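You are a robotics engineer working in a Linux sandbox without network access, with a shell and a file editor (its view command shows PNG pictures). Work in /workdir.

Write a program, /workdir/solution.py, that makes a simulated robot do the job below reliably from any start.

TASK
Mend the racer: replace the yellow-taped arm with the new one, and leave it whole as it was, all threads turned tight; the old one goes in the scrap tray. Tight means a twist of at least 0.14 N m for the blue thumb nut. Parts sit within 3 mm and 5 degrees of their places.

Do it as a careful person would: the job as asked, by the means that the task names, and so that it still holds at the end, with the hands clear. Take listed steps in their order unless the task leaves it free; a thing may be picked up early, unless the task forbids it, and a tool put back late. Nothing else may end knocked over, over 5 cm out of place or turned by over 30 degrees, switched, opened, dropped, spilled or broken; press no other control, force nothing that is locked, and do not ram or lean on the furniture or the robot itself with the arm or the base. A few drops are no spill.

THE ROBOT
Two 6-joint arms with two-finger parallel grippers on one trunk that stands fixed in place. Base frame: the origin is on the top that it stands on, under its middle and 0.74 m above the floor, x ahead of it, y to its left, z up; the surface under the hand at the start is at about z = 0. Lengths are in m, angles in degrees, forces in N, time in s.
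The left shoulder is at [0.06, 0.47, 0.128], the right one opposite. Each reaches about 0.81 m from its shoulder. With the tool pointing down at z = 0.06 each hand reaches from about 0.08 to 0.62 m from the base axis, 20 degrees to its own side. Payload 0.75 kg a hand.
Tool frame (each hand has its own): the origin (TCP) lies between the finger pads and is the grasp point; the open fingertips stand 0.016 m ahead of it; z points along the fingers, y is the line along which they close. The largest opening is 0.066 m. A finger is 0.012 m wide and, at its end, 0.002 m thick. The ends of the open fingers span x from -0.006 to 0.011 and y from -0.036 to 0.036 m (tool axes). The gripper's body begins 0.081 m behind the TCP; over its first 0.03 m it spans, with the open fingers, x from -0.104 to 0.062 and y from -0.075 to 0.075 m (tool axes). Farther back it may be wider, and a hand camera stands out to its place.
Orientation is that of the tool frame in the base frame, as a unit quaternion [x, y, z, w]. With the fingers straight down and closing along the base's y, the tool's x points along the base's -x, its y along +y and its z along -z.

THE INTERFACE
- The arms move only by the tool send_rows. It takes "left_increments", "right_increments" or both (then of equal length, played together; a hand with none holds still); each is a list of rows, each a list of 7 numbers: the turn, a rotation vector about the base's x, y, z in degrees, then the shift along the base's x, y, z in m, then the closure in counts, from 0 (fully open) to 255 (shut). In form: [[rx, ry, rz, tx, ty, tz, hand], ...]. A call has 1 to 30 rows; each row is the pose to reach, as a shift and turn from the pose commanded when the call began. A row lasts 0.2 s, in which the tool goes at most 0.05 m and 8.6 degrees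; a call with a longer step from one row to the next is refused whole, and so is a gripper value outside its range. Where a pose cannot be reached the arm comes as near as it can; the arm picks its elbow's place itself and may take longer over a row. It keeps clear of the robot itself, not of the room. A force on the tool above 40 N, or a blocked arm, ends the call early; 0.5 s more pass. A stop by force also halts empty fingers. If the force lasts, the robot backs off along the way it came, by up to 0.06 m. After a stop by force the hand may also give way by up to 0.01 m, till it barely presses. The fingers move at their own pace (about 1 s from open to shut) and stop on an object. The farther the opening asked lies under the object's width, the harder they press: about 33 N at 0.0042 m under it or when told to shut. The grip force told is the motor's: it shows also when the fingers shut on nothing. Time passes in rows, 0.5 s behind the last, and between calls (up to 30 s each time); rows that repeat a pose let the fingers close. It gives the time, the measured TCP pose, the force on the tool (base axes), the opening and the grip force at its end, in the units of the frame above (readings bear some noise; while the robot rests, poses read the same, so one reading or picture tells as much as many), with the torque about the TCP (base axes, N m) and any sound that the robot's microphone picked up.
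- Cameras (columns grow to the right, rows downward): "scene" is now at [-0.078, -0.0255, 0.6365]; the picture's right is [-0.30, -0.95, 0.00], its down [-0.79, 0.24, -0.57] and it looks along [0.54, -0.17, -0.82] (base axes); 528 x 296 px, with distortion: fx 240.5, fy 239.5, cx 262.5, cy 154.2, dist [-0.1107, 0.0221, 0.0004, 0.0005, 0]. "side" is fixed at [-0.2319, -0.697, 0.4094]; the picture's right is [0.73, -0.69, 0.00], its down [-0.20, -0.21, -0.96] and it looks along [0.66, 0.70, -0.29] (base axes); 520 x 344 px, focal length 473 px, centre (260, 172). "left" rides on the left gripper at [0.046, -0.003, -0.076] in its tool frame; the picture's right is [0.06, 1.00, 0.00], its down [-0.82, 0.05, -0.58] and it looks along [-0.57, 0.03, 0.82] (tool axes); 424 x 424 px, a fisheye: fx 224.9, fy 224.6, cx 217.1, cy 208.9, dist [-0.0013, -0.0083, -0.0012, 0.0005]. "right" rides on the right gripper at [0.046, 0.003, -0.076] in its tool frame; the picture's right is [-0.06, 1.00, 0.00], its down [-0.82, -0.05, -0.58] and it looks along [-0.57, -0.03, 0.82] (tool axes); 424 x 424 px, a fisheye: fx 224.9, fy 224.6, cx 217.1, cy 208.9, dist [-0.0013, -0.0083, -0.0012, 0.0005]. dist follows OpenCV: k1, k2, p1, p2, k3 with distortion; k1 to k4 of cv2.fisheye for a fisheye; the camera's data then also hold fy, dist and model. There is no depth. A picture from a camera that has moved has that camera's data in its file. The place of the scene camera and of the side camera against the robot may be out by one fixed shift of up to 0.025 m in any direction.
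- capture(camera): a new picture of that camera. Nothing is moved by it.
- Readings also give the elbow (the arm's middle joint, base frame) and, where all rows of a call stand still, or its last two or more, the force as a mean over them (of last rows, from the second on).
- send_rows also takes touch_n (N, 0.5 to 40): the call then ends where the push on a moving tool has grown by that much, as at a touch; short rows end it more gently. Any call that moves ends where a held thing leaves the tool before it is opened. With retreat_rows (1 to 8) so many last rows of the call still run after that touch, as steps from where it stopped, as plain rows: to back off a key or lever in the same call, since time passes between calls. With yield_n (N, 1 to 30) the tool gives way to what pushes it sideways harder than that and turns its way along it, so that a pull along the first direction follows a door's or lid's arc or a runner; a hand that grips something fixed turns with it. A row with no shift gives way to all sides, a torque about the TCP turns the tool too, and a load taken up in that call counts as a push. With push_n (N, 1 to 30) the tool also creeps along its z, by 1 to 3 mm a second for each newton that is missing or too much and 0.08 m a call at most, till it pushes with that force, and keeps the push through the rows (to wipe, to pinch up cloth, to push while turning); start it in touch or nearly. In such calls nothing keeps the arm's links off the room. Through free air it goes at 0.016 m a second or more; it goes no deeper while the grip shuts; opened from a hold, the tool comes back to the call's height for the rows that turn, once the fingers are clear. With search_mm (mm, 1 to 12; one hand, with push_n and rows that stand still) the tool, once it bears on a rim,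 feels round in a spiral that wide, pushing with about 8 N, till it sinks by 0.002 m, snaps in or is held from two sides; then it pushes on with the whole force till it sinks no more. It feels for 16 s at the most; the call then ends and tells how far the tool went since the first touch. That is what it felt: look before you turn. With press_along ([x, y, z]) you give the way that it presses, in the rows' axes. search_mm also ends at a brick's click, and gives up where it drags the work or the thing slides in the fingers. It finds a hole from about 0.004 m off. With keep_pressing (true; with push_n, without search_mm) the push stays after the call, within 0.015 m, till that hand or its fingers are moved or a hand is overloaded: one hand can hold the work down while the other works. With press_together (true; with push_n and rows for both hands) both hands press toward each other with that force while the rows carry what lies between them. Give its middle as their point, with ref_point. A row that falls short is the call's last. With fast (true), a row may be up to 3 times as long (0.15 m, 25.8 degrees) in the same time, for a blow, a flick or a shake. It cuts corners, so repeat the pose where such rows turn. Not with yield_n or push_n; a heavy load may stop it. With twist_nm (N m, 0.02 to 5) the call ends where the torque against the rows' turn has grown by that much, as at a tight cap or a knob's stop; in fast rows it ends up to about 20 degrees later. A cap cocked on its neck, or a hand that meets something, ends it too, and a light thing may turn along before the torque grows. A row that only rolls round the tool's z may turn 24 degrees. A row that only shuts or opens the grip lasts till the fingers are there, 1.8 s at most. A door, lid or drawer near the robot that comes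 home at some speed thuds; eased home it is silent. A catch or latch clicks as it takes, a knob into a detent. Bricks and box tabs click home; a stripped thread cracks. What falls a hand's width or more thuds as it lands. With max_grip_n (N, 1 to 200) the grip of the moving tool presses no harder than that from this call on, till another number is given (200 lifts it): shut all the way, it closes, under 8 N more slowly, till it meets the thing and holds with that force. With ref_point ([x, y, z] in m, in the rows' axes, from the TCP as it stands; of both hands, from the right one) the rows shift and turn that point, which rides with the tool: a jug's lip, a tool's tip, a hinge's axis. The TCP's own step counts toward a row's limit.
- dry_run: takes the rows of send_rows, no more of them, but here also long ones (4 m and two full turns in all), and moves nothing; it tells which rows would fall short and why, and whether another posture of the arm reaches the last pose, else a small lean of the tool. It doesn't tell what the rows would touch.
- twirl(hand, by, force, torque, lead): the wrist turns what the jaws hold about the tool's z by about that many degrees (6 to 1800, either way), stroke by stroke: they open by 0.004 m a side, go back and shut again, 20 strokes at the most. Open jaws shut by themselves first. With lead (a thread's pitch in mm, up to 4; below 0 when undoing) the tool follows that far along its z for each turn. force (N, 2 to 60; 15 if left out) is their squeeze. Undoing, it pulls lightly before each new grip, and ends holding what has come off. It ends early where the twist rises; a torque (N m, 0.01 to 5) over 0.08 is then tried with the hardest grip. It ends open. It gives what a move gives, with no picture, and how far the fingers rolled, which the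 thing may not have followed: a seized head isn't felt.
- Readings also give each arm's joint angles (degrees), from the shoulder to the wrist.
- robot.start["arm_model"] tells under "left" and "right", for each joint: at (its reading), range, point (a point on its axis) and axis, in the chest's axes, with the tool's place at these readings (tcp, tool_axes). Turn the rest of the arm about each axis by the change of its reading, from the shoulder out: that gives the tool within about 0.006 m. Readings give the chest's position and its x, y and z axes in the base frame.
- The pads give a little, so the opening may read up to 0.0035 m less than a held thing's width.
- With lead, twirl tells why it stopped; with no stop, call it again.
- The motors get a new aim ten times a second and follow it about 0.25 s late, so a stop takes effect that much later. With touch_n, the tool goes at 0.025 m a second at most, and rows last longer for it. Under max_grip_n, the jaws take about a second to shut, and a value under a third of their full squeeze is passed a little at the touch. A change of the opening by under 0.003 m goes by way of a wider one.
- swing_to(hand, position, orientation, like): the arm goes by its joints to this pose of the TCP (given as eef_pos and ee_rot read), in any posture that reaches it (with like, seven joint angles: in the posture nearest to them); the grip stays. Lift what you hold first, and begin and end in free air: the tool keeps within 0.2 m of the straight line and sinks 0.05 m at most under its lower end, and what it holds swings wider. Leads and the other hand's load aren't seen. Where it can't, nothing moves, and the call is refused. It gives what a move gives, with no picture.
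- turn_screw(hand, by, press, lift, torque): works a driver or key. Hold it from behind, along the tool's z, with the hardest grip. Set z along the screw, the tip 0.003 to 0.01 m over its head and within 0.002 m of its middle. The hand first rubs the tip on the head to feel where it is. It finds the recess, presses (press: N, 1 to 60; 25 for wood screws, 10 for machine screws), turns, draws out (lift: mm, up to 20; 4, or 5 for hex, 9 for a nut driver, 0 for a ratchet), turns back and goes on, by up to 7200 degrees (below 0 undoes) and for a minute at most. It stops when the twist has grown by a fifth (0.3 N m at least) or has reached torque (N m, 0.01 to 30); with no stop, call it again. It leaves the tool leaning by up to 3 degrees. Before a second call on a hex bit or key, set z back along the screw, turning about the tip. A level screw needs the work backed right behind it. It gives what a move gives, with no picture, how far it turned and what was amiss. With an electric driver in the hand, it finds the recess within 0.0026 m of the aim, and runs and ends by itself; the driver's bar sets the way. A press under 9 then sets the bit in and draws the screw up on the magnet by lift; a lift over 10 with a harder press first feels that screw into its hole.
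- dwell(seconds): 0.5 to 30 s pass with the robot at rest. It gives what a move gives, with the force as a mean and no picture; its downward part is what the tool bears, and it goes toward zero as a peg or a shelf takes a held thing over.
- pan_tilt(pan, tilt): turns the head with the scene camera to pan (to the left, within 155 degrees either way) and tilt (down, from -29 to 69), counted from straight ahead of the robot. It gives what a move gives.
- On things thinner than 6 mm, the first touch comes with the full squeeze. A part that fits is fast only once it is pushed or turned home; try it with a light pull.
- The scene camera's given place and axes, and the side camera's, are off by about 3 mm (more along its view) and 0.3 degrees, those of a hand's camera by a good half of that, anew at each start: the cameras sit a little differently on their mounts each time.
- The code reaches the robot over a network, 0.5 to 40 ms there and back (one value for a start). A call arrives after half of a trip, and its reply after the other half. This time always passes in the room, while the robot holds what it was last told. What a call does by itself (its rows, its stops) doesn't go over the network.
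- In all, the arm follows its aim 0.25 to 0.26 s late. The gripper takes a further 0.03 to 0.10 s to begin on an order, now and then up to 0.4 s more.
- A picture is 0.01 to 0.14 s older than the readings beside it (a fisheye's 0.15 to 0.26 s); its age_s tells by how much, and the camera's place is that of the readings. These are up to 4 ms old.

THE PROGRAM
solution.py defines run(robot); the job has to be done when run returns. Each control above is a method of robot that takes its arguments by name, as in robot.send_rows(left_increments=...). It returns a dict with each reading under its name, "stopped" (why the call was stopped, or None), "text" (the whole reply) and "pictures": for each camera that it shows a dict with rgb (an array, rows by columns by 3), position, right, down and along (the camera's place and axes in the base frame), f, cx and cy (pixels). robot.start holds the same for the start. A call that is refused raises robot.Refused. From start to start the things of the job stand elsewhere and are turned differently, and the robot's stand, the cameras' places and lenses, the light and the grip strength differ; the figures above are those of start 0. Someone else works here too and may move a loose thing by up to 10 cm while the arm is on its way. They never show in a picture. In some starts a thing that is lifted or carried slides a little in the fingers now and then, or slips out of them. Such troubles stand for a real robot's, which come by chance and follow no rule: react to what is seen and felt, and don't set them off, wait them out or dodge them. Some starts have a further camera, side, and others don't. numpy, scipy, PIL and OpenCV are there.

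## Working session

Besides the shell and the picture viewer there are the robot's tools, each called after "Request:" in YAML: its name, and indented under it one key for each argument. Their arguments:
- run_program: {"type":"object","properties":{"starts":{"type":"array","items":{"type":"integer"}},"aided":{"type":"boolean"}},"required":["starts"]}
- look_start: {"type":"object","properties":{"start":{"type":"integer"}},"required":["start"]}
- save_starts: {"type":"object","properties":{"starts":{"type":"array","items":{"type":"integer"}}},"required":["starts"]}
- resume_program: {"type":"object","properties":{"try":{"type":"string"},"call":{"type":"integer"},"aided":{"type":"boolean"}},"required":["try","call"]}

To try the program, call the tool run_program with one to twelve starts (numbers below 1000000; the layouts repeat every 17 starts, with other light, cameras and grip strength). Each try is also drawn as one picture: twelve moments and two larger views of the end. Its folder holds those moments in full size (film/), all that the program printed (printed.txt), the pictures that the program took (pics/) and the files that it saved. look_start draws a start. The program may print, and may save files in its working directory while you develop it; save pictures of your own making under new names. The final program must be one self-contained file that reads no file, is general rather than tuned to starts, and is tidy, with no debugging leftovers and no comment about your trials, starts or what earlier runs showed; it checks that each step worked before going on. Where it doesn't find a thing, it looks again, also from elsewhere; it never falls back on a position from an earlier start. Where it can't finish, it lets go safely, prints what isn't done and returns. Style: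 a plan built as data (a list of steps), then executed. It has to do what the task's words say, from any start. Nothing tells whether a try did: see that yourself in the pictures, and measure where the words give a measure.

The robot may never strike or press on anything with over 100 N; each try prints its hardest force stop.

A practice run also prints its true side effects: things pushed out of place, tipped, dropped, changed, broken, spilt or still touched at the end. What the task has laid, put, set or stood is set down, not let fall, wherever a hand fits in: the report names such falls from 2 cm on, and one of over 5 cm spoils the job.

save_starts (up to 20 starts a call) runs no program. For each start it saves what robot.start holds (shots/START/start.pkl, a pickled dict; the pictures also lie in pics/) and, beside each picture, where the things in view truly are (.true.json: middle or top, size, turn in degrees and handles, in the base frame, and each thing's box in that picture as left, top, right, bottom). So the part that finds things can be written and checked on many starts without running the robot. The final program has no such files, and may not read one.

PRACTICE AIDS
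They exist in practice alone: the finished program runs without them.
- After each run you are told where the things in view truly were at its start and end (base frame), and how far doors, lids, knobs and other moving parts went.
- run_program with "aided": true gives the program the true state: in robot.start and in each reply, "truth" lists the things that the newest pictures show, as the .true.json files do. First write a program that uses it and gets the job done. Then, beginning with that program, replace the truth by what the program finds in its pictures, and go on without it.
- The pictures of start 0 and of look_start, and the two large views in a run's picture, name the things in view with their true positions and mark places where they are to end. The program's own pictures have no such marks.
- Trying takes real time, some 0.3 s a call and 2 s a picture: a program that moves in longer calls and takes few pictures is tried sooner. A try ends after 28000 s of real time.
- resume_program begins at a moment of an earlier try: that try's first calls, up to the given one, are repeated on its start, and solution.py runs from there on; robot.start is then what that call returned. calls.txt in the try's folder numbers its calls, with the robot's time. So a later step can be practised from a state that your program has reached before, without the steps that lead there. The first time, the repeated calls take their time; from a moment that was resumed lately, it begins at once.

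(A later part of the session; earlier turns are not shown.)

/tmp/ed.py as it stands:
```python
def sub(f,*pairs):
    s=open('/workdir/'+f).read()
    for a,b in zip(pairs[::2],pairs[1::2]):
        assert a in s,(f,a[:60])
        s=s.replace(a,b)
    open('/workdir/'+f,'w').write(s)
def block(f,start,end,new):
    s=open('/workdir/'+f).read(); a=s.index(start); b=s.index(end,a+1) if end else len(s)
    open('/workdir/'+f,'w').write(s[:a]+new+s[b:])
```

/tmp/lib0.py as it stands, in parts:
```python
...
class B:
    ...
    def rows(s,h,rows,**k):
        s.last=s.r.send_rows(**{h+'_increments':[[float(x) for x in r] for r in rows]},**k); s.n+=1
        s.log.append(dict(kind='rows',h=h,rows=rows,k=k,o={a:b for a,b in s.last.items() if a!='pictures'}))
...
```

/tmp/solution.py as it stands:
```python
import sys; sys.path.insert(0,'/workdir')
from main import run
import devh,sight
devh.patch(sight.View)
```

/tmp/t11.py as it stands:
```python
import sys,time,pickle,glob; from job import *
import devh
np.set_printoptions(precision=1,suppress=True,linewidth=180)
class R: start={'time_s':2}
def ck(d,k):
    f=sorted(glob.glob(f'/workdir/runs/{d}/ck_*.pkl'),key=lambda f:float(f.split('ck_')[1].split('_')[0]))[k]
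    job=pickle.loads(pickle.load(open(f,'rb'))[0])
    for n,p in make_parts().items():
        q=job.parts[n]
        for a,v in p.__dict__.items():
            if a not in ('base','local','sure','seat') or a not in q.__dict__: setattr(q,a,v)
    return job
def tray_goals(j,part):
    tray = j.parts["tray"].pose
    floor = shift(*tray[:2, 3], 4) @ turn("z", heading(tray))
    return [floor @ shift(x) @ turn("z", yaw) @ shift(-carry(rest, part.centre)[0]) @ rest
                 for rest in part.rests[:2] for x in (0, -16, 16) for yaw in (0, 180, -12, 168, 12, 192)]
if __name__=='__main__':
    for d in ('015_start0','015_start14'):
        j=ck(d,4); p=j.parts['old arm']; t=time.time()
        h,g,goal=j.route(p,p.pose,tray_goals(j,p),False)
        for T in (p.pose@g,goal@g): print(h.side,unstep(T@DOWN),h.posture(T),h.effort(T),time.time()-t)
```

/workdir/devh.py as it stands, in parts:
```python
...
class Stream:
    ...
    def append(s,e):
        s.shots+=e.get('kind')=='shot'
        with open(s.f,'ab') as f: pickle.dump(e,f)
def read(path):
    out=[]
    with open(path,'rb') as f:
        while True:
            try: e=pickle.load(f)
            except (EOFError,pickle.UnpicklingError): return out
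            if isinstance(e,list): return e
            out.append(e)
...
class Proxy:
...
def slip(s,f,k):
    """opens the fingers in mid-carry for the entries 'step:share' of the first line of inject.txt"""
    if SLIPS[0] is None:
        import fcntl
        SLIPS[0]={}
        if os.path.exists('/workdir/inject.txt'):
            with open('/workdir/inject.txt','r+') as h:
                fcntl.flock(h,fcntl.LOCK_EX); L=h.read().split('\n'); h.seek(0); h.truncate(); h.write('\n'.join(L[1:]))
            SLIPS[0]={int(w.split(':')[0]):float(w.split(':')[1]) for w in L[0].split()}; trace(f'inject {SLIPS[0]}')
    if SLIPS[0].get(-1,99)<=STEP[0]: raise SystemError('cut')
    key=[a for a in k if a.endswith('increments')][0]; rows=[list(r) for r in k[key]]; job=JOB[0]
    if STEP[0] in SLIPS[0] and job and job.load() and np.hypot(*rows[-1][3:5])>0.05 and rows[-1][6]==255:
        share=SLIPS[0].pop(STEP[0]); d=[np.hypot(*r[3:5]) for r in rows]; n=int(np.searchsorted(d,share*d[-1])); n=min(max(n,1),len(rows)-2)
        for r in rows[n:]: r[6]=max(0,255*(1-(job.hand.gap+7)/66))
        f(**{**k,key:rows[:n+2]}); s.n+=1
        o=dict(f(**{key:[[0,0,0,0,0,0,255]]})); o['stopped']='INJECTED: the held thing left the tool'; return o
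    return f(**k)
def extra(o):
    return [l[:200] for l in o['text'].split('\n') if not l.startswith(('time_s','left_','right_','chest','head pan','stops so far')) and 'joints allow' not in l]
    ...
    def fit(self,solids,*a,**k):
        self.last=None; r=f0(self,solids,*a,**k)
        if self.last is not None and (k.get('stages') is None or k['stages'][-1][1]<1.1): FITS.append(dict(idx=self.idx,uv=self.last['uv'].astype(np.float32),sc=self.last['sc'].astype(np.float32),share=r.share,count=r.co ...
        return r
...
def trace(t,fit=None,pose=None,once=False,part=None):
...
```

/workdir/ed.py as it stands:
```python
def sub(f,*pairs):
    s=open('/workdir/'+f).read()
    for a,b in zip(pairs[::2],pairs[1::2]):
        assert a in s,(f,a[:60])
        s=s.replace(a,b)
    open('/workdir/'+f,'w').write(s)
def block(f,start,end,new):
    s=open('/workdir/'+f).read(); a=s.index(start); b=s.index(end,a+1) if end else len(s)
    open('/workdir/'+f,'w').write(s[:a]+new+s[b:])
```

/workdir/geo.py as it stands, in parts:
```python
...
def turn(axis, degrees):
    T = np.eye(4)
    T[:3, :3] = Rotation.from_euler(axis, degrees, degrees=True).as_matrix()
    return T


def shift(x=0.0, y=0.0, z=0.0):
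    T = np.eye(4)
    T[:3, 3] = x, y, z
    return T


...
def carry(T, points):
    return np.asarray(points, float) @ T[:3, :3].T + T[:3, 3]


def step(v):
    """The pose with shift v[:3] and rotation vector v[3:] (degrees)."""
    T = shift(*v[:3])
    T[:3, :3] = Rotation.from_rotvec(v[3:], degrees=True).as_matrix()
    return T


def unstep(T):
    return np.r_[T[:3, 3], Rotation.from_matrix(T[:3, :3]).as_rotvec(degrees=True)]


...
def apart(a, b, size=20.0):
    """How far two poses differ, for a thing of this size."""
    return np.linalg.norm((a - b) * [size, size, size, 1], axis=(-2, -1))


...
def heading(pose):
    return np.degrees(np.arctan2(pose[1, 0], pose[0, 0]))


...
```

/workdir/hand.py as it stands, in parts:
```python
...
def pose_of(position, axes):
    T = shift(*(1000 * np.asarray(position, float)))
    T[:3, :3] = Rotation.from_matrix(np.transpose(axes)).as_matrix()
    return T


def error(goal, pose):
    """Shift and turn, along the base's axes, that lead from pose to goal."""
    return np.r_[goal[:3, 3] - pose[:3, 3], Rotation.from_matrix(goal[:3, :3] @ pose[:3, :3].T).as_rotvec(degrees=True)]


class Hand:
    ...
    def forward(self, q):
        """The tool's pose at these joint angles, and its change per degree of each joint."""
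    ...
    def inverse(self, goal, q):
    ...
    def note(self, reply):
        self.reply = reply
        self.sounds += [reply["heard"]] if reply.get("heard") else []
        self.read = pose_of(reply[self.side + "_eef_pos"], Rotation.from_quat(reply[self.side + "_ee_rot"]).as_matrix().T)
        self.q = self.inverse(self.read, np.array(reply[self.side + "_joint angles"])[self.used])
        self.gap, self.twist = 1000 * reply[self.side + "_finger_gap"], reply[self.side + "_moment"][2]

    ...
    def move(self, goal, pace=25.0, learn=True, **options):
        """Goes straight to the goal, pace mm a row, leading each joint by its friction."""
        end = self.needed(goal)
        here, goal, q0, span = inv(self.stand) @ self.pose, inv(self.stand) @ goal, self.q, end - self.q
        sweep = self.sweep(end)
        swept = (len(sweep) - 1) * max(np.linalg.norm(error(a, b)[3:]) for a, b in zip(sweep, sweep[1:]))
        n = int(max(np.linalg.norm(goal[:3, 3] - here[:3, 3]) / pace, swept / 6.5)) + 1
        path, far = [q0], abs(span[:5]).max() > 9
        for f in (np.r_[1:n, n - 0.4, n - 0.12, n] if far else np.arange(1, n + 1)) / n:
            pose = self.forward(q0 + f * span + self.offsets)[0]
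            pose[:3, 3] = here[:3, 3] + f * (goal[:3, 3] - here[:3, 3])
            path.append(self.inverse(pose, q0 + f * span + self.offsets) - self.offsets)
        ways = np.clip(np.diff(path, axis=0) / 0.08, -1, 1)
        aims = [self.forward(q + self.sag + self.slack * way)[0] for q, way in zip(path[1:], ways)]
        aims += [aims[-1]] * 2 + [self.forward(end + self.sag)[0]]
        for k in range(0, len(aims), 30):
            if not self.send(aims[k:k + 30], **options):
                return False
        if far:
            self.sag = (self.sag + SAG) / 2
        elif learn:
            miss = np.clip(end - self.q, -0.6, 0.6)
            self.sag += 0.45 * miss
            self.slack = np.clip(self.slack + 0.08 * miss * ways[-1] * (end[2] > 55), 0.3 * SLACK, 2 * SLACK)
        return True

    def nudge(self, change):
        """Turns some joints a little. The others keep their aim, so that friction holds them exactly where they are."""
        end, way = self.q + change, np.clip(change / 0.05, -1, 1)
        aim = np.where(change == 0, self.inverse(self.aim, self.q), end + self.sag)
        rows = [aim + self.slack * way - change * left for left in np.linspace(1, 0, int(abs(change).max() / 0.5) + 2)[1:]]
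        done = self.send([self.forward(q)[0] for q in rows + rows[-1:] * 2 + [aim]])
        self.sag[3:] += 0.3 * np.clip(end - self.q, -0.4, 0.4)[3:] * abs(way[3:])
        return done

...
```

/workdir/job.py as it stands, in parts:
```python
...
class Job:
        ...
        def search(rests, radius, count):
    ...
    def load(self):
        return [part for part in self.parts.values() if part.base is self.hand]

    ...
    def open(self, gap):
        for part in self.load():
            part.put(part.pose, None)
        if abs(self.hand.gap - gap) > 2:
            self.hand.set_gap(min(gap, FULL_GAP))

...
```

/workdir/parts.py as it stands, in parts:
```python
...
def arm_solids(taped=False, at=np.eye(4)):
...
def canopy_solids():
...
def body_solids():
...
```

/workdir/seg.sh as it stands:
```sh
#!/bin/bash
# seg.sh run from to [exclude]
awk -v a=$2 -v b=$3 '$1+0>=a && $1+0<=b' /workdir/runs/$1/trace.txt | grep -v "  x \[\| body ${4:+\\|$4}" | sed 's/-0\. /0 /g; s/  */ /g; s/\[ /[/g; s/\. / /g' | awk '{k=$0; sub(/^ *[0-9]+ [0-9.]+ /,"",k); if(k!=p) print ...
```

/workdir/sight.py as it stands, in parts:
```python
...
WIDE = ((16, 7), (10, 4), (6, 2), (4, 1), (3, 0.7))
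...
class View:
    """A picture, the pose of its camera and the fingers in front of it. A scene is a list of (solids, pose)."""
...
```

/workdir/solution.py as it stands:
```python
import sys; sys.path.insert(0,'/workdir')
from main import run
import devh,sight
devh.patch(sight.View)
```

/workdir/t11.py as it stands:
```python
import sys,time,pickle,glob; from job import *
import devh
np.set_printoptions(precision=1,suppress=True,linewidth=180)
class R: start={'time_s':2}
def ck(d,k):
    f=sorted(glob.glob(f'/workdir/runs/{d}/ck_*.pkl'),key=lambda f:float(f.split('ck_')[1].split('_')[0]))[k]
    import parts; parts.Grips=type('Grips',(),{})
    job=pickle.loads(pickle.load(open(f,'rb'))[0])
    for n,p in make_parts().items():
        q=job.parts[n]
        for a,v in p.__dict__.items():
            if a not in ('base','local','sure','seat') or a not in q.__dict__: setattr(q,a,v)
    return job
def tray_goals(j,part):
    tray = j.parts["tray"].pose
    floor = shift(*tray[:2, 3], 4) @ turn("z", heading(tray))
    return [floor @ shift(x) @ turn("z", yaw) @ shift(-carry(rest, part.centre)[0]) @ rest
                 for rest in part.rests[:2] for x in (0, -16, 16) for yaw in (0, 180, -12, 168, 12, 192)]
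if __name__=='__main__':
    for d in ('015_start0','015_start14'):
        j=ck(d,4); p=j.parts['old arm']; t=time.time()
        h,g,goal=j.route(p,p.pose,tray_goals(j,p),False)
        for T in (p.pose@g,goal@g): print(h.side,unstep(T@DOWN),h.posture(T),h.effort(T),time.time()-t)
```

```bash
cd /workdir && for d in runs/0[2-3][0-9]_*; do echo "$(basename $d | sed 's/_start/:/') $(grep ' x \[' $d/trace.txt 2>/dev/null | sed 's/.*cost //; s/\..*//' | tr '\n' ' ')"; done | awk 'NF>2' | paste -sd'|' | fold -w 220; grep -A0 -E " (cal|x) " runs/038_start2003/trace.txt | tail -10 | sed 's/  */ /g' | cut -c1-160
```

```text
028:1 0 2 4 10 12 |028:2 0 4 7 9 12 |028:3 0 1 4 5 8 |028:4 0 2 3 4 5 0 1 3 12 16 |028:8 0 2 5 12 13 |028:9 0 3 4 4 5 |029:0 1 1 2 3 6 |029:10 0 1 2 3 4 |029:14 1 3 10 13 16 0 1 2 6 11 |029:2 0 3 6 7 11 0 4 6 10 15 |029:
4 0 3 6 7 11 0 7 21 26 33 |029:5 1 3 6 7 11 |029:7 2 2 4 5 7 2 3 8 19 22 |029:8 0 1 2 5 7 0 3 5 10 12 |030:0 1 2 3 4 6 |030:5 1 4 6 14 16 |031:0 1 2 3 4 8 |031:11 0 2 7 10 17 |031:12 1 2 3 4 6 |031:14 1 7 18 20 30 0 1 3 
8 10 |031:16 0 1 4 5 8 0 2 3 5 7 |031:3 0 1 2 4 9 |031:6 0 1 3 5 9 |031:7 1 3 6 8 20 1 3 5 8 16 |033:1 0 1 2 4 4 |033:10 0 1 3 7 9 |033:13 1 3 4 7 8 |033:15 0 1 3 4 8 |033:2 0 3 6 8 12 |033:4 0 2 4 6 8 0 2 7 11 14 |033:8
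 0 1 4 7 9 0 6 39 54 61 |033:9 0 3 3 4 5 |034:10 0 1 4 7 8 |034:13 1 3 4 5 6 |034:2 0 3 6 7 11 1 37 63 71 94 |034:9 0 2 3 4 9 |035:0 1 1 2 3 6 0 10 17 19 31 |035:10 0 1 2 5 6 0 1 3 7 10 |035:14 1 3 11 18 20 0 0 2 4 13 |0
35:16 0 2 5 7 8 0 3 4 8 9 |035:2 0 2 4 6 11 1 12 23 49 55 |035:3 0 3 11 12 14 |035:4 0 1 5 6 13 0 1 4 6 9 |035:7 2 6 9 23 27 |036:0 1 1 2 2 5 0 2 6 6 11 |036:10 0 1 2 3 5 0 4 4 5 13 |036:3 0 1 3 5 8 0 1 3 4 10 |036:4 0 2
 3 5 7 0 17 44 65 68 |037:11 0 2 5 6 8 |037:5 1 3 5 8 10 2 150 184 345 400 |037:6 0 2 3 7 21 0 1 9 22 35 |037:7 1 2 4 4 10 0 83 135 229 466 |038:2000 0 2 3 5 6 0 5 14 21 29 |038:2003 1 5 7 9 127 0 2 9 13 24 |038:2007 0 1
 2 4 6 |038:2013 1 4 9 11 41 2 13 33 58 68 |038:2014 0 1 3 4 7 0 5 8 12 16 |038:2015 0 2 4 8 9 
 62 117.3 cal [0.91, 0.91, 0.82, 0.82] 0.91/675 at [326.7 23.3 0.5 -0.6 1.4 1. ] by [-9.9 -1.1 0.5] [-0.4 1.5 3.2]
 62 117.3 x [ -0. 0.1 -0.06 -1.48 -0.24 0. -0. -0. 0. -0.01 0.01 -0. 335.32 26.53 0.01 1.2 ] cost 0.2
 65 123.1 cal [0.88] 0.88/799 at [334. 28.3 0. 0. 0.3 1.2] by [-1.3 1.8 -0. ] [ 0. 0.3 -0. ]
 65 123.1 x [ -0. 0.4 -0.66 -1.66 -0.11 0.75 0.26 -0.16 0.04 0.23 0.04 -0.01 336.26 26.26 0.15 1.97] cost 2.5
 67 126.5 cal [0.9] 0.90/856 at [338. 26.9 0.6 -0.2 -0.5 1.8] by [1.7 0.7 0.5] [-0.2 -0.5 -0.1]
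 67 126.5 x [ -0. 0.76 -1.24 -1.53 0.31 -0.61 0.34 -0.23 -0.04 0.03 -0.03 0. 336.21 26.41 0.15 0.52] cost 9.0
 70 131.2 cal [0.93] 0.93/848 at [335.4 26. 0.6 0.2 0.4 0.5] by [-0.8 -0.4 0.5] [ 0.2 0.4 -0.1]
 70 131.2 x [ -0. 0.74 -1.25 -1.52 0.3 -1.06 0.47 -0.3 -0.01 -0.03 -0.09 0.01 336.08 26.21 0.43 0.06] cost 13.6
 73 135.8 cal [0.91] 0.91/721 at [335.6 27.8 1.4 0.6 0.1 0.1] by [-0.5 1.6 1. ] [0.6 0.1 0.1]
 73 135.8 x [ -0. 0.81 -1.31 -1.45 0.16 -0.71 0.53 -0.13 -0.06 -0.14 -0.09 0. 336.25 25.5 0.29 0.42] cost 24.7
```

```bash
cd /workdir && cat > t32.py <<'E'
from t11 import *
from devh import read
import re,os
D=[]
for tr in sorted(glob.glob('runs/0[2-3][0-9]_*/trace.txt')):
    d=tr.split('/')[1]; L=[l for l in open(tr) if ' cal [' in l]
    if not L or not glob.glob(f'runs/{d}/ck_*'): continue
    S=[e for e in read(f'runs/{d}/log.pkl') if e['kind']=='shot']; F=read(f'runs/{d}/fits.pkl'); j=ck(d,0); sets={}
    for l in L:
        c=int(l.split()[0]); at=np.array(re.search(r' at \[(.*?)\]',l).group(1).split(),float)
        i=[k for k,s in enumerate(S) if int(s['tag'][1:])<=c][-1]; e=S[i]
        f=min([x for x in F if x['idx']==i],key=lambda x:apart(x['pose'],step(at)))
        if f['share']<0.6: continue
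        h=[h for h in j.hands if h.side==e['cam']][0]; h.sounds=[]; h.note(e['o'])
        s=sets.setdefault(e['cam'],dict(d=d,side=e['cam'],h=h,mount=inv(h.forward(h.q)[0])@f['eye'],V=[],pose=f['pose']))
        s['V'].append((h.q.copy(),inv(f['eye'])@f['pose'],c)); s['pose']=f['pose']
    D+=[s for s in sets.values() if len(s['V'])==5]
pickle.dump(D,open('cal.pkl','wb')); print(len(D))
E
time python3 t32.py
cat > t33.py <<'E'
from t11 import *
np.set_printoptions(precision=2)
D=pickle.load(open('cal.pkl','rb'))
def torques(h,q,com=(0,0,-110)):
    T,axes,pts,links=np.eye(4),[],[],[]
    for R,p,a in zip(Rotation.from_rotvec(h.axes*(q-h.at)[:,None],degrees=True).as_matrix(),h.points,h.axes):
        axes.append(T[:3,:3]@a); pts.append(carry(T,p)); J=shift(*(p-R@p)); J[:3,:3]=R; T=T@J
    T=T@h.home
    M=[(1,0.8,(pts[1]+pts[2])/2),(2,0.8,(pts[2]+pts[4])/2),(5,1.0,carry(T,com))]
    return np.array([sum(m*axes[k]@np.cross(r-pts[k],[0,0,-9.81e-3]) for i,m,r in M if i>=k) for k in range(6)])
def solve(s,V,extra=None,sig=None):
    h=s['h']; n=0 if extra is None else extra(V[0][0]).shape[1]
    E=[extra(q) if n else np.zeros((6,0)) for q,_,_ in V]
    def mis(x):
        pose=shift(*x[12:15])@turn('z',x[15])
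        seen=[error(pose,h.forward(q+x[:6]+e@x[16:])[0]@step(x[6:12])@s['mount']@sight) for (q,sight,_),e in zip(V,E)]
        return np.r_[(seen/np.repeat([.4,.15],3)).ravel(),x[:6]/2.5,x[6:12]/np.repeat([.3,.2],3),x[14],x[16:]/(sig or 1)]
    return least_squares(mis,np.r_[np.zeros(12),s['pose'][:3,3],heading(s['pose']),np.zeros(n)])
if __name__=='__main__':
  for s in D:
    r=solve(s,s['V'])
    if r.cost<30: continue
    print(s['d'],s['side'],round(r.cost))
    rs=[solve(s,s['V'][:k]+s['V'][k+1:]) for k in range(5)]; k=int(np.argmin([r.cost for r in rs])); x=rs[k].x; h=s['h']
    q,sight,c=s['V'][k]; want=shift(*x[12:15])@turn('z',x[15])@inv(step(x[6:12])@s['mount']@sight)
    print('  without',k,np.round([r.cost for r in rs]),'dq',h.inverse(want,q+x[:6])-q-x[:6],'err',error(want,h.forward(q+x[:6])[0]))
    print('  q',q.round(0),'tau',torques(h,q+x[:6]),'others',np.array([torques(h,v[0]+x[:6])[3:5] for v in s['V']]).T.tolist().__repr__()[:0])
E
python3 t33.py
```

```text
83
029_start4 left 33
  without 0 [14. 30. 20. 28. 26.] dq [ 0.09  0.43 -1.22 -0.29  1.19  0.16] err [ 0.09  0.01  2.24  0.47 -0.05  0.08]
  q [ 63.  35.  54.  -0.  82. -48.] tau [0.   9.   4.26 0.   0.14 0.  ] others 
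031_start14 right 30
  without 1 [29.  8. 23. 28. 21.] dq [ 0.03 -1.24  1.8   0.09 -1.1   0.2 ] err [-0.43 -0.19  3.01  0.54 -0.16  0.13]
  q [ 71.  54.  27. -12. 101. -82.] tau [ 0.   10.02  4.01  0.22 -0.04 -0.  ] others 
033_start8 left 61
  without 2 [47. 57. 19. 46. 54.] dq [ 0.09 -0.16  1.15 -0.3  -1.09  0.08] err [-0.02 -0.07 -4.36  0.01 -0.28  0.03]
  q [68. 52. 36. -1. 60. -9.] tau [ 0.   10.45  4.55 -0.03  0.43  0.  ] others 
034_start2 left 95
  without 0 [12. 87. 88. 92. 71.] dq [-0.24 -1.44  1.75  0.35 -0.73 -0.23] err [ 0.38  2.04  5.51 -0.52  0.1  -0.05]
  q [ 64.  53.  21.  -0.  97. -48.] tau [ 0.    9.98  4.09 -0.03  0.12  0.  ] others 
035_start0 left 31
  without 0 [11. 25. 23. 31. 19.] dq [-0.13 -0.82  1.19  0.15 -0.81 -0.15] err [ 0.6   0.77  2.43 -0.44 -0.1  -0.08]
  q [ 67.  48.  32.  -1.  81. -48.] tau [ 0.   10.05  4.35  0.04  0.3   0.  ] others 
035_start2 left 55
  without 2 [39. 45. 29. 33. 49.] dq [-0.09 -2.1   4.7   0.1  -2.55 -0.29] err [-0.64  2.7  -3.21  0.01  0.08 -0.13]
  q [ 64.  57.  23.  -1.  90. -15.] tau [ 0.   10.24  4.19 -0.03  0.14  0.  ] others 
036_start4 left 68
  without 1 [62.  9. 56. 48. 65.] dq [ 0.04 -3.57  5.94 -0.29 -2.85 -0.96] err [-1.97  2.33  5.18 -0.43 -0.45 -0.19]
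  q [ 51.  58.  19.  15. 105.  84.] tau [ 0.   10.12  3.97 -0.22 -0.04 -0.  ] others 
037_start6 left 35
  without 1 [29. 21. 31. 23. 22.] dq [-0.28  0.62 -0.91  0.29  0.34  0.27] err [ 2.56 -0.16 -1.15 -0.1   0.37  0.4 ]
  q [55. 49. 39. 17. 78. 74.] tau [ 0.   10.09  4.35 -0.29  0.22 -0.  ] others 
038_start2003 right 128
  without 4 [110.  67. 118. 119.   9.] dq [ 0.01 -1.82  4.53 -0.06 -1.35  0.14] err [-3.26 -4.02 -4.62 -1.12  0.85 -0.37]
  q [ 53.  55.  20.  14. 105.  82.] tau [ 0.   10.01  3.94 -0.14 -0.03  0.  ] others 
038_start2013 right 41
  without 4 [12. 37. 39. 40. 11.] dq [-0.23 -0.07 -0.1   0.27  0.67 -0.38] err [-0.17 -2.22  1.36 -0.16  0.48  0.26]
  q [52. 39. 51.  5. 91. 81.] tau [ 0.    9.05  4.1  -0.15 -0.03  0.  ] others 
038_start2013 left 68
  without 1 [58. 35. 47. 45. 59.] dq [ 0.46  1.26 -2.7  -1.26  2.37  1.1 ] err [ 0.28 -1.26  1.03  1.58 -0.04 -0.17]
  q [48. 37. 59. 22. 80. 75.] tau [ 0.    9.08  4.19 -0.25  0.08  0.  ] others 
real	0m30.190s
user	0m25.360s
sys	0m4.145s
```

```bash
cd /workdir && cat > t34.py <<'E'
from t33 import *
import sys
def basis(h,kind,com):
    def f(q):
        t=torques(h,q,com); E=np.eye(6)
        cols={'b3':E[3]*np.tanh(t[3]/.03),'b4':E[4]*np.tanh(t[4]/.03),'c1':E[1]*(t[1]-9.5),'c2':E[2]*(t[2]-4.2)*3,'c3':E[3]*t[3]*4,'c4':E[4]*t[4]*4,'b5':E[5]*np.tanh(t[5]/.01),
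          'g1':E[1]*(q[1]-40)/15,'g2':E[2]*(q[2]-45)/20,'g3':E[3]*q[3]/12,'g4':E[4]*(q[4]-90)/15,'g5':E[5]*q[5]/100,'g0':E[0]*(q[0]-55)/10}
        return np.array([cols[k] for k in kind.split()]).T
    return f
S=[s for s in D if solve(s,s['V']).cost>11]; print(len(S))
base=np.array([solve(s,s['V']).cost for s in S]); print('base',base.sum().round(),np.median(base).round(1))
for kind,com in [(k,(0,0,-110)) for k in 'b3 b4 c1 c2 c3 c4 g0 g1 g2 g3 g4 g5'.split()]+[('b4',(x,0,-110)) for x in (-20,20)]:
    R=[solve(s,s['V'],basis(s['h'],kind,com),0.7) for s in S]; c=np.array([r.cost for r in R]); x=np.array([r.x[16:] for r in R])
    print(kind,com,c.sum().round(),np.median(c).round(1),x.mean(0),x.std(0),flush=True)
E
time python3 t34.py
```

```text
40
base 1113.0 16.7
b3 (0, 0, -110) 1066.0 15.8 [0.01] [0.08]
b4 (0, 0, -110) 1052.0 16.3 [0.01] [0.13]
c1 (0, 0, -110) 1000.0 15.6 [-0.02] [0.13]
c2 (0, 0, -110) 985.0 16.2 [0.05] [0.35]
c3 (0, 0, -110) 1052.0 15.8 [0.02] [0.16]
c4 (0, 0, -110) 1024.0 16.6 [-0.01] [0.34]
g0 (0, 0, -110) 1081.0 16.2 [0.02] [0.05]
g1 (0, 0, -110) 990.0 15.4 [-0.02] [0.12]
g2 (0, 0, -110) 1000.0 16.2 [0.01] [0.15]
g3 (0, 0, -110) 1051.0 15.8 [-0.02] [0.11]
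g4 (0, 0, -110) 1014.0 16.3 [0.01] [0.16]
g5 (0, 0, -110) 1095.0 16.7 [0.02] [0.08]
b4 (-20, 0, -110) 1053.0 15.7 [0.] [0.12]
b4 (20, 0, -110) 1048.0 15.8 [-0.02] [0.12]
real	1m57.561s
user	1m57.014s
sys	0m0.097s
```

```bash
cd /workdir && cat > t35.py <<'E'
from t33 import *
from devh import read
whole=body_solids() + canopy_solids() + [s for a in SLOTS for s in arm_solids(at=turn("z", a))]
for d in ('038_start2003','038_start2013','031_start14','029_start14','035_start14'):
    s=[s for s in D if s['d']==d and s['side']=='right'][0]; h=s['h']; q,sight,c=s['V'][-1]
    L=read(f'runs/{d}/log.pkl')
    for e in L:
        if e['kind']=='shot' and c-1<=e['n']<=c+1:
            h.note(e['o']); v=View(e['pic'],np.eye(4),[]); f=v.fit(whole,sight,[],[10,10,10,4,4,4],stages=WIDE)
            print(d,e['n'],round(f.share,2),round(f.count),unstep(f.pose),e['pic']['position'],e['o']['time_s'])
    e=[e for e in L if e['n']==c-1][0]; print(e['kind'],len(list(e['k'].values())[0]),e['o']['text'][:0],np.array(list(e['k'].values())[0])[-7:,:6]*[1,1,1,1e3,1e3,1e3] if d.endswith('2003') else '')
E
python3 t35.py
```

```text
038_start2003 17 0.92 665 [   7.87 -100.11  185.17 -136.06  -75.6   -12.7 ] [0.34 0.02 0.22] 31.9
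038_start2003 18 0.93 661 [  -1.03 -100.56  186.36 -136.99  -75.18  -14.62] [0.35 0.02 0.22] 31.9
send_rows 8  [[ -2.42  10.91  -3.04  26.32 -15.82  16.09]
 [ -2.75  13.89  -3.69  33.96 -20.62  24.28]
 [ -2.93  15.16  -3.53  37.52 -22.94  28.07]
 [ -3.02  15.68  -3.4   39.05 -23.99  29.69]
 [ -3.02  15.68  -3.4   39.05 -23.99  29.69]
 [ -3.02  15.68  -3.4   39.05 -23.99  29.69]
 [ -2.86  15.36  -2.88  36.7  -23.24  33.53]]
038_start2013 17 0.93 662 [  -0.61 -107.52  190.04 -138.39  -73.89  -15.09] [ 0.34 -0.02  0.21] 32.0
038_start2013 18 0.93 670 [  -2.6  -105.54  188.85 -138.8   -73.78  -15.28] [ 0.34 -0.02  0.21] 32.0
send_rows 9  
031_start14 17 0.93 677 [  -0.25 -103.13  183.11 -136.86  -76.36  -15.03] [0.34 0.02 0.22] 31.8
031_start14 18 0.93 670 [  -0.86 -103.25  183.03 -136.93  -76.25  -15.2 ] [0.34 0.02 0.22] 31.8
send_rows 8  
029_start14 17 0.92 678 [  -4.6  -103.94  188.94 -152.62  -22.69   -3.34] [0.34 0.02 0.22] 32.9
029_start14 18 0.92 678 [  -5.08 -103.73  189.26 -152.68  -22.65   -3.44] [0.34 0.02 0.22] 32.9
send_rows 8  
035_start14 17 0.93 681 [  -5.07 -103.78  189.91 -152.75  -23.59   -3.74] [0.34 0.02 0.22] 30.8
035_start14 18 0.92 669 [  -5.85 -103.13  189.86 -152.88  -23.53   -3.88] [0.34 0.02 0.22] 30.8
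send_rows 8  
```

```bash
cd /workdir && cat > t35.py <<'E'
from t33 import *
from devh import read
for d in ('038_start2003','038_start2013','038_start2000','038_start2014'):
    L=read(f'runs/{d}/log.pkl'); out=[]
    for k,e in enumerate(L):
        if e['kind']=='shot':
            o=e['o']; s=e['cam']; T=pose_of(o[s+'_eef_pos'],Rotation.from_quat(o[s+'_ee_rot']).as_matrix().T)
            out.append((e['n'],s,carry(inv(T),1000*np.array(e['pic']['position'])),o[s+'_joint angles'][3],L[k-1]['kind']))
    for s in ('right','left'):
        O=[x for x in out if x[1]==s]
        if len(O)<3: continue
        m=np.median([x[2] for x in O],0); dv=np.array([np.linalg.norm(x[2]-m) for x in O])
        print(d,s,len(O),'>0.3:',(dv>.3).sum(),[(x[0],round(float(v),1),round(x[3]),x[4][:4]) for x,v in zip(O,dv) if v>.3][:14])
L=read('runs/038_start2003/log.pkl')
print([k for k in L[16]['o']][:30])
for e in L[14:19]: print(e['n'],e['kind'],e['o']['time_s'],e['o']['right_eef_pos'],e.get('pic',{}).get('position'))
E
python3 t35.py; sed -n 15,22p runs/038_start2003/calls.txt | cut -c1-120
```

```text
038_start2003 right 91 >0.3: 81 [(4, 2.8, 70, 'send'), (6, 3.2, 50, 'send'), (9, 1.1, 28, 'send'), (11, 0.6, 46, 'send'), (14, 3.2, 57, 'send'), (17, 3.5, 20, 'send'), (18, 5.2, 20, 'shot'), (22, 3.1, 66, 'send'), (24, 4.2, 45, 'send'), (26, 3.5, 26, 'send'), (29, 2.8, 94, 'send'), (31, 3.1, 70, 'send'), (33, 2.9, 80, 'send'), (41, 0.4, 56, 'send')]
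038_start2003 left 124 >0.3: 116 [(62, 1.1, 40, 'send'), (65, 1.5, 54, 'send'), (67, 0.8, 64, 'send'), (70, 1.2, 72, 'send'), (73, 0.9, 51, 'send'), (78, 0.3, 72, 'send'), (81, 0.3, 74, 'send'), (89, 0.6, 75, 'send'), (95, 0.6, 75, 'send'), (108, 0.5, 75, 'send'), (120, 0.4, 75, 'send'), (126, 0.3, 75, 'send'), (129, 0.7, 75, 'send'), (131, 0.7, 72, 'send')]
038_start2013 right 164 >0.3: 164 [(4, 1.5, 70, 'send'), (6, 1.3, 38, 'send'), (9, 1.6, 53, 'send'), (11, 1.1, 64, 'send'), (14, 1.8, 71, 'send'), (17, 1.1, 51, 'send'), (18, 1.6, 51, 'shot'), (22, 2.6, 43, 'send'), (24, 2.6, 62, 'send'), (26, 2.6, 55, 'send'), (29, 2.0, 98, 'send'), (31, 1.8, 82, 'send'), (33, 1.5, 118, 'send'), (38, 1.3, 62, 'send')]
038_start2013 left 14 >0.3: 14 [(300, 1.0, 30, 'send'), (303, 1.1, 59, 'send'), (305, 0.8, 46, 'send'), (308, 1.2, 55, 'send'), (311, 0.7, 57, 'send'), (314, 0.5, 54, 'send'), (316, 0.4, 58, 'send'), (323, 0.3, 57, 'send'), (327, 0.8, 106, 'send'), (332, 0.8, 105, 'send'), (631, 0.6, 71, 'send'), (633, 0.8, 67, 'send'), (641, 0.6, 67, 'send'), (646, 1.0, 24, 'send')]
038_start2000 right 160 >0.3: 159 [(4, 1.9, 70, 'send'), (6, 2.1, 65, 'send'), (9, 1.4, 40, 'send'), (11, 1.2, 78, 'send'), (14, 2.7, 84, 'send'), (17, 1.3, 68, 'send'), (18, 1.3, 68, 'shot'), (22, 3.2, 64, 'send'), (24, 2.9, 46, 'send'), (26, 3.4, 43, 'send'), (29, 2.2, 105, 'send'), (31, 2.0, 88, 'send'), (33, 2.0, 102, 'send'), (38, 1.1, 76, 'send')]
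038_start2000 left 9 >0.3: 8 [(539, 1.8, 28, 'send'), (542, 1.1, 32, 'send'), (544, 0.6, 48, 'send'), (548, 1.3, 59, 'send'), (551, 1.1, 24, 'send'), (556, 0.4, 68, 'send'), (565, 0.4, 66, 'send'), (569, 0.9, 35, 'send')]
038_start2014 right 180 >0.3: 180 [(4, 1.4, 69, 'send'), (6, 1.3, 88, 'send'), (9, 1.6, 76, 'send'), (11, 2.0, 100, 'send'), (14, 0.8, 105, 'send'), (17, 1.4, 92, 'send'), (18, 1.4, 92, 'shot'), (22, 1.4, 41, 'send'), (24, 1.1, 52, 'send'), (26, 0.8, 56, 'send'), (29, 1.2, 117, 'send'), (31, 1.9, 98, 'send'), (34, 1.0, 99, 'send'), (37, 2.0, 106, 'send')]
038_start2014 left 11 >0.3: 10 [(279, 1.0, 53, 'send'), (282, 1.3, 49, 'send'), (285, 1.9, 54, 'send'), (289, 0.6, 37, 'send'), (292, 1.7, 50, 'send'), (294, 0.6, 49, 'send'), (298, 0.5, 116, 'send'), (300, 0.7, 113, 'send'), (309, 1.7, 110, 'send'), (314, 1.8, 115, 'send')]
['stopped', 'text', 'time_s', 'left_eef_pos', 'left_ee_rot', 'left_force', 'left_moment', 'left_finger_gap', 'left_grip_force', 'left_joint angles', 'left_elbow', 'right_eef_pos', 'right_ee_rot', 'right_force', 'right_moment', 'right_finger_gap', 'right_grip_force', 'right_joint angles', 'right_elbow', "right joints allow a turn about the tool's z of", 'chest position', 'chest axes', 'head pan, tilt', 'truth']
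15 send_rows 29.7 [0.3308, 0.0296, 0.0994] None
16 send_rows 31.9 [0.3688, 0.0077, 0.132] None
17 shot 31.9 [0.3688, 0.0077, 0.132] [0.34 0.02 0.22]
18 shot 31.9 [0.3688, 0.0077, 0.132] [0.35 0.02 0.22]
19 dwell 33.4 [0.3701, 0.0099, 0.1296] None
15 29.7 s send_rows
16 31.9 s send_rows
17 31.9 s capture
18 32.3 s capture
19 33.4 s dwell
20 35.5 s send_rows
21 38.6 s send_rows
22 38.7 s capture
```

```bash
cd /workdir && cat > t35.py <<'E'
from t33 import *
from devh import read
R=[]
for d in sorted(glob.glob('runs/03[3-8]_*')):
    if not os.path.exists(d+'/log.pkl'): continue
    L=[e for e in read(d+'/log.pkl') if e['kind']!='shot' and 'time_s' in e['o']]
    for a,b,c in zip(L,L[1:],L[2:]):
        if b['kind']!='send_rows' or b['o'].get('stopped'): continue
        key=[k for k in b['k'] if k.endswith('increments')][0]; s=key.split('_')[0]; rows=np.array(b['k'][key])
        if len(rows)<4: continue
        still=c['kind']=='dwell' or (c['kind']=='send_rows' and key in c['k'] and np.abs(np.array(c['k'][key])[:,:6]).max()<1e-6 and c['k'][key][0][6]!=255 and rows[-1][6]!=255)
        if not still: continue
        qa,qb,qc=(np.array(x['o'][s+'_joint angles'])[[0,1,3,4,5,6]] for x in (a,b,c))
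        mv=1000*np.linalg.norm(np.subtract(c['o'][s+'_eef_pos'],b['o'][s+'_eef_pos']))
        R.append((mv,np.abs(qb-qa)[:5].max()/(len(rows)-3),qb[2],len(rows),*np.abs(qb-qa),*(qc-qb)))
R=np.array(R); print(len(R))
for lo,hi in ((0,1),(1,2),(2,3),(3,4),(4,5),(5,6),(6,8),(8,20)):
    m=(R[:,1]>=lo)&(R[:,1]<hi); print(lo,hi,m.sum(),np.percentile(R[m,0],[50,75,90,97,100]) if m.any() else '')
np.set_printoptions(precision=1); print(R[np.argsort(-R[:,0])[:14]])
E
sed -i '1a import os' t35.py; python3 t35.py
```

```text
969
0 1 35 [0.36 0.53 0.99 1.27 1.5 ]
1 2 470 [0.3  0.57 1.01 1.54 2.35]
2 3 258 [0.36 0.61 1.01 1.62 6.3 ]
3 4 138 [0.3  0.62 1.14 1.68 2.66]
4 5 47 [0.41 0.94 1.27 1.56 1.9 ]
5 6 13 [0.24 0.37 1.81 4.02 5.18]
6 8 7 [0.24 1.27 2.27 3.13 3.51]
8 20 1 [0.59 0.59 0.59 0.59 0.59]
[[ 6.3  2.6 20.7  8.   1.6  6.9 13.1  1.5  7.3 16.5  0.   0.   1.  -0.1 -0.9  0.1]
 [ 5.2  5.6 40.6  4.   0.1  0.1  5.6  0.2  4.7  0.1  0.   0.  -0.8  0.1  0.1  0. ]
 [ 4.5  2.6 29.7  9.   0.3  9.4  3.2  0.6 15.4  0.3  0.   0.   0.9  0.  -0.7  0. ]
 [ 3.5  7.6 19.5  8.   8.4 17.2 38.1 12.2 32.2  0.9  0.   0.1  0.3  0.  -0.7  0. ]
 [ 3.3  3.  50.7 13.  20.9 20.4 29.6  9.   5.9  0.2  0.   0.   0.5 -0.1 -0.9  0.1]
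 [ 2.8  2.1 84.6  5.   0.   2.6  2.5  4.2  4.1  5.  -0.1  0.   0.   0.7 -0.7 -0.5]
 [ 2.7  3.1 52.   4.   0.2  0.   3.1  0.1  2.9  0.  -0.1  0.  -0.3  0.  -0.3  0. ]
 [ 2.5  3.6 36.4  5.   0.   0.3  7.3  0.4  6.1  1.8  0.   0.   0.1 -0.1 -0.8  0.1]
 [ 2.3  1.5 84.9  4.   0.   0.7  1.2  0.2  1.5  0.2  0.   0.   0.   0.  -0.7  0. ]
 [ 2.2  2.7 65.1  5.   0.1  1.3  4.4  0.1  5.4  0.2  0.   0.  -0.3  0.   0.3  0. ]
 [ 2.1  2.4 88.1  4.   0.   1.   1.7  0.2  2.4  0.7  0.   0.   0.  -0.1 -0.4  0. ]
 [ 2.   3.  56.8  5.   0.   1.   5.5  0.1  6.   0.1  0.   0.  -0.2  0.  -0.3  0. ]
 [ 2.   3.8 77.2 10.   4.6 16.  26.7  0.2 11.6 24.5  0.   0.   0.   0.   0.7  0. ]
 [ 2.   5.6 66.8 11.   4.2 26.8 44.8  4.2 24.9  0.4  0.   0.   0.   0.  -0.5  0. ]]
```

```bash
cd /workdir && python3 - <<'E'
from ed import *
sub('hand.py','swept / 6.5)) + 1','swept / 6.5, abs(span[:5]).max() / 5)) + 1',
'aims += [aims[-1]] * 2 + [self.forward(end + self.sag)[0]]','aims += [aims[-1]] * 2 + [self.forward(end + self.sag)[0]] * 4',
'rows + rows[-1:] * 2 + [aim]])','rows + rows[-1:] * 2 + [aim] * 4])',
'leading each joint by its friction."""','leading each joint by its friction, and comes to rest."""')
E
W=150 ./seg.sh 038_start2003 815 850 'beside'; W=150 ./seg.sh 038_start2014 776 800 'beside'; grep -m3 "take canopy\| canopy 0" runs/038_start2014/trace.txt | cut -c1-150;  grep -B3 "=== take off the canopy" runs/038_start2014/trace.txt runs/038_start2003/trace.txt | cut -c25-170
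```

```text
 817 1254.1 plate 0.98/316 by [-1.6 0.1 0.5] [-0.1 -0.1 -0.4] err [-1.9 -0.6 0.8] y-90 t1/0
 817 1254.1 sits plate [-0.49 0.51 -0.13 -0.32 0.42 -0.33]
 817 1254.1 new arm 0.95/127 by [-3.7 -2.3 0.1] [0 0 0.6] err [-1.3 -0.7 -0.9] y-0 t0/0
 817 1254.1 sits new arm [0.2 0.31 0.04 0.14 0.13 0.26]
 817 1254.1 arm 1 0.90/67 by [-0.3 1.1 0 ] [0 0 -0.1] err [-1.6 0.2 -0.9] y0 t0/0
 817 1254.1 sits arm 1 [-0.3 0.19 -0.22 -0.27 -0.08 -0.07]
 817 1254.1 arm 2 0.96/42 by [-2.8 0.1 0.1] [0 0 -0.4] err [-0.7 0 -1 ] y-0 t0/0
 817 1254.1 sits arm 2 [-0.57 -0.3 -0.22 -0.41 -0.03 -0.37]
 817 1254.1 arm 3 0.94/91 by [-0.1 0 -0.1] [0 0 -0.6] err [-0.1 -0.1 -0.3] y-0 t0/0
 817 1254.1 sits arm 3 [-0.21 -0.03 0.26 0.3 -0.11 0.02]
 818 1255.8 === see that the clamp plate still sits right
 818 1255.8 take canopy right False 43.5 [277 -160 38 0 0 178.] [334 25 61 0 0 177.] t0
 824 1269.5 canopy 0.04/14 by [0.6 -2.1 -0.1] [-0.6 -0.1 0.7] err [4.1 -78 5 ] y-86 t1/0
 824 1269.5 TROUBLE put on the canopy: the canopy is not where it was
 829 1278.0 spot canopy 4 0.99/155 by [0 0 0.] [0 0 0.] err [1 -4.7 5.4] y-90 t1/0
 831 1283.0 spot canopy 34 0.94/231 by [0 0 0.] [0 0 0.] err [1.2 -2.4 2.7] y-89 t1/0
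 831 1283.0 take canopy right True 43.5 [283 -83 36 16 -2 175.] [319 -160 33 16 0 179.] t0
 836 1306.7 canopy 0.99/326 by [0.3 3 -1.3] [-0.8 0 0.1] err [0.4 0.3 1.4] y90 t0/0
 838 1308.7 canopy 0.99/386 by [0.4 0.1 0.4] [-0.1 0 0 ] err [0.1 0.3 1.8] y90 t0/0
 849 1323.7 canopy 1.00/409 by [-0.5 2.2 -0.9] [0.4 -0.1 0.9] err [-0.8 -0.4 1.5] y90 t0/0
 779 1233.3 plate 0.99/306 by [0.2 0.1 0 ] [0.1 0 0 ] err [0.3 -0.2 1.2] y-90 t0/0
 779 1233.3 sits plate [-0.29 0.91 0.31 0.46 0 -0.24]
 779 1233.3 new arm 0.71/47 by [0.5 -0.1 0 ] [0 0 -0.8] err [-0.1 0.7 -0.7] y1 t0/0
 779 1233.3 sits new arm [-0.23 -0.38 -0.1 0.11 -0.06 0.21]
 779 1233.3 arm 1 0.81/63 by [0.3 -0.1 0 ] [0 0 0.5] err [0.1 -0.1 -0.8] y-0 t0/0
 779 1233.3 sits arm 1 [-0.35 -0.55 0.23 -0.36 0.09 0.29]
 779 1233.3 arm 2 1.00/24 by [0.5 0.3 0 ] [0 0 -0.] err [0.2 0 -0.7] y0 t0/0
 779 1233.3 sits arm 2 [0.48 -0.7 0.24 0.08 0.07 0.8 ]
 779 1233.3 arm 3 0.87/113 by [0.2 0 -0.1] [0 0 -0.1] err [0.1 0 -1.1] y-0 t0/0
 779 1233.3 sits arm 3 [-0.07 -0.44 -0.41 0.25 -0.07 1.22]
 780 1235.0 === see that the clamp plate still sits right
 780 1235.0 take canopy right False 43.5 [303 -319 33 0 0 -0.] [331 -172 61 0 0 -0.] t0
 785 1241.7 canopy 0.03/11 by [-1.7 4.5 -0.2] [1.1 0 2.6] err [-70 -12.5 -0.2] y-88 t1/0
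 785 1241.7 TROUBLE put on the canopy: the canopy is not where it was
 789 1247.5 spot canopy 4 1.00/157 by [0 0 0.] [0 0 0.] err [2.2 0.5 -2.5] y-90 t2/0
 791 1253.2 spot canopy 34 1.00/252 by [0 0 0.] [0 0 0.] err [1.1 0.3 0.3] y-90 t1/0
 791 1253.2 take canopy right False 43.5 [372 -302 33 1 0 0.] [331 -171 61 0 0 -0.] t0
 795 1274.5 canopy 1.00/348 by [0.7 -1 0 ] [-0.6 -0.2 -0.2] err [1.6 -0.2 0.2] y-90 t0/0
 797 1276.5 canopy 0.99/416 by [0.1 -1.1 0.2] [-0.5 0.1 -0.2] err [1.9 -0.9 0.4] y90 t0/0
  41   78.5 take canopy right False 43.5 [ 331. -169.   61.    0.    0.    1.] [ 303. -320.   32.    0.    0.    1.] t0
  45   86.1 canopy 0.97/318 by [-0.2 -0.2 0.3] [-0.2 0.1 -0.1] err [-0.1  0.2 -0.4] y-90 t0/0
  47   88.2 canopy 0.97/382 by [-0.2 0. 0.2] [-0. 0.1 -0. ] err [-0.2  0.2  0.3] y-90 t0/0
.txt-  55   99.9 canopy 0.99/455 by [ 0.4 0.1 -0.2] [ 0.1 -0.3 0. ] err [ 1.   0.  -0.1] y-90 t0/0
.txt-  60  106.3 body 0.81/169 at [ 329.2 -172.1 0.7 0. -0.  0.2] by [0.4 0.8 0.4] [ 0. -0.1 0.1]
.txt-  60  106.3 canopy 1.00/363 by [-0.4 0.3 0.4] [-0.1 -0. -0.4] err [-0.3 -0.4  0. ] y90 t0/0
.txt:  61  107.7 === take off the canopy

.txt-  50   95.0 canopy 1.00/435 by [-0.3 -0.2 -0.1] [-0.2 0.2 -0. ] err [10.1  6.2  4.8] y-90 t0/0
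.txt-  55  101.4 body 0.30/25 at [333.9 24.6 -0. -0. 0. -2.9] by [-2.6 0.2 -0. ] [ 0.1 0.1 -0.6]
.txt-  55  101.4 canopy 1.00/357 by [-0.4 -1. 5.6] [-0.1 -0.3 -0. ] err [9.8 6.3 5.2] y-90 t0/0
.txt:  56  102.8 === take off the canopy
```

```bash
cd /workdir && cat head.txt build.py
```

```text
"""Mends the racer."""
"""build.py [dev]: writes solution.py"""
import sys,re
dev='dev' in sys.argv
if dev:
    open('/workdir/solution.py','w').write("import sys; sys.path.insert(0,'/workdir')\nfrom main import run\nimport devh,sight\ndevh.patch(sight.View)\n"); sys.exit()
out=[open('/workdir/head.txt').read().rstrip('\n')+'\n\n']
for m in ('geo','sight','parts','hand','job','main'):
    L=[l for l in open(f'/workdir/{m}.py').read().split('\n') if not l.rstrip().endswith('# DEV') and not re.match(r'from (geo|sight|parts|hand|job) import',l)]
    out.append('\n'.join(L).strip('\n')+'\n\n\n')
s=re.sub(r'\n{4,}','\n\n\n',''.join(out)).rstrip('\n')+'\n'
open('/workdir/solution.py','w').write(s)
```

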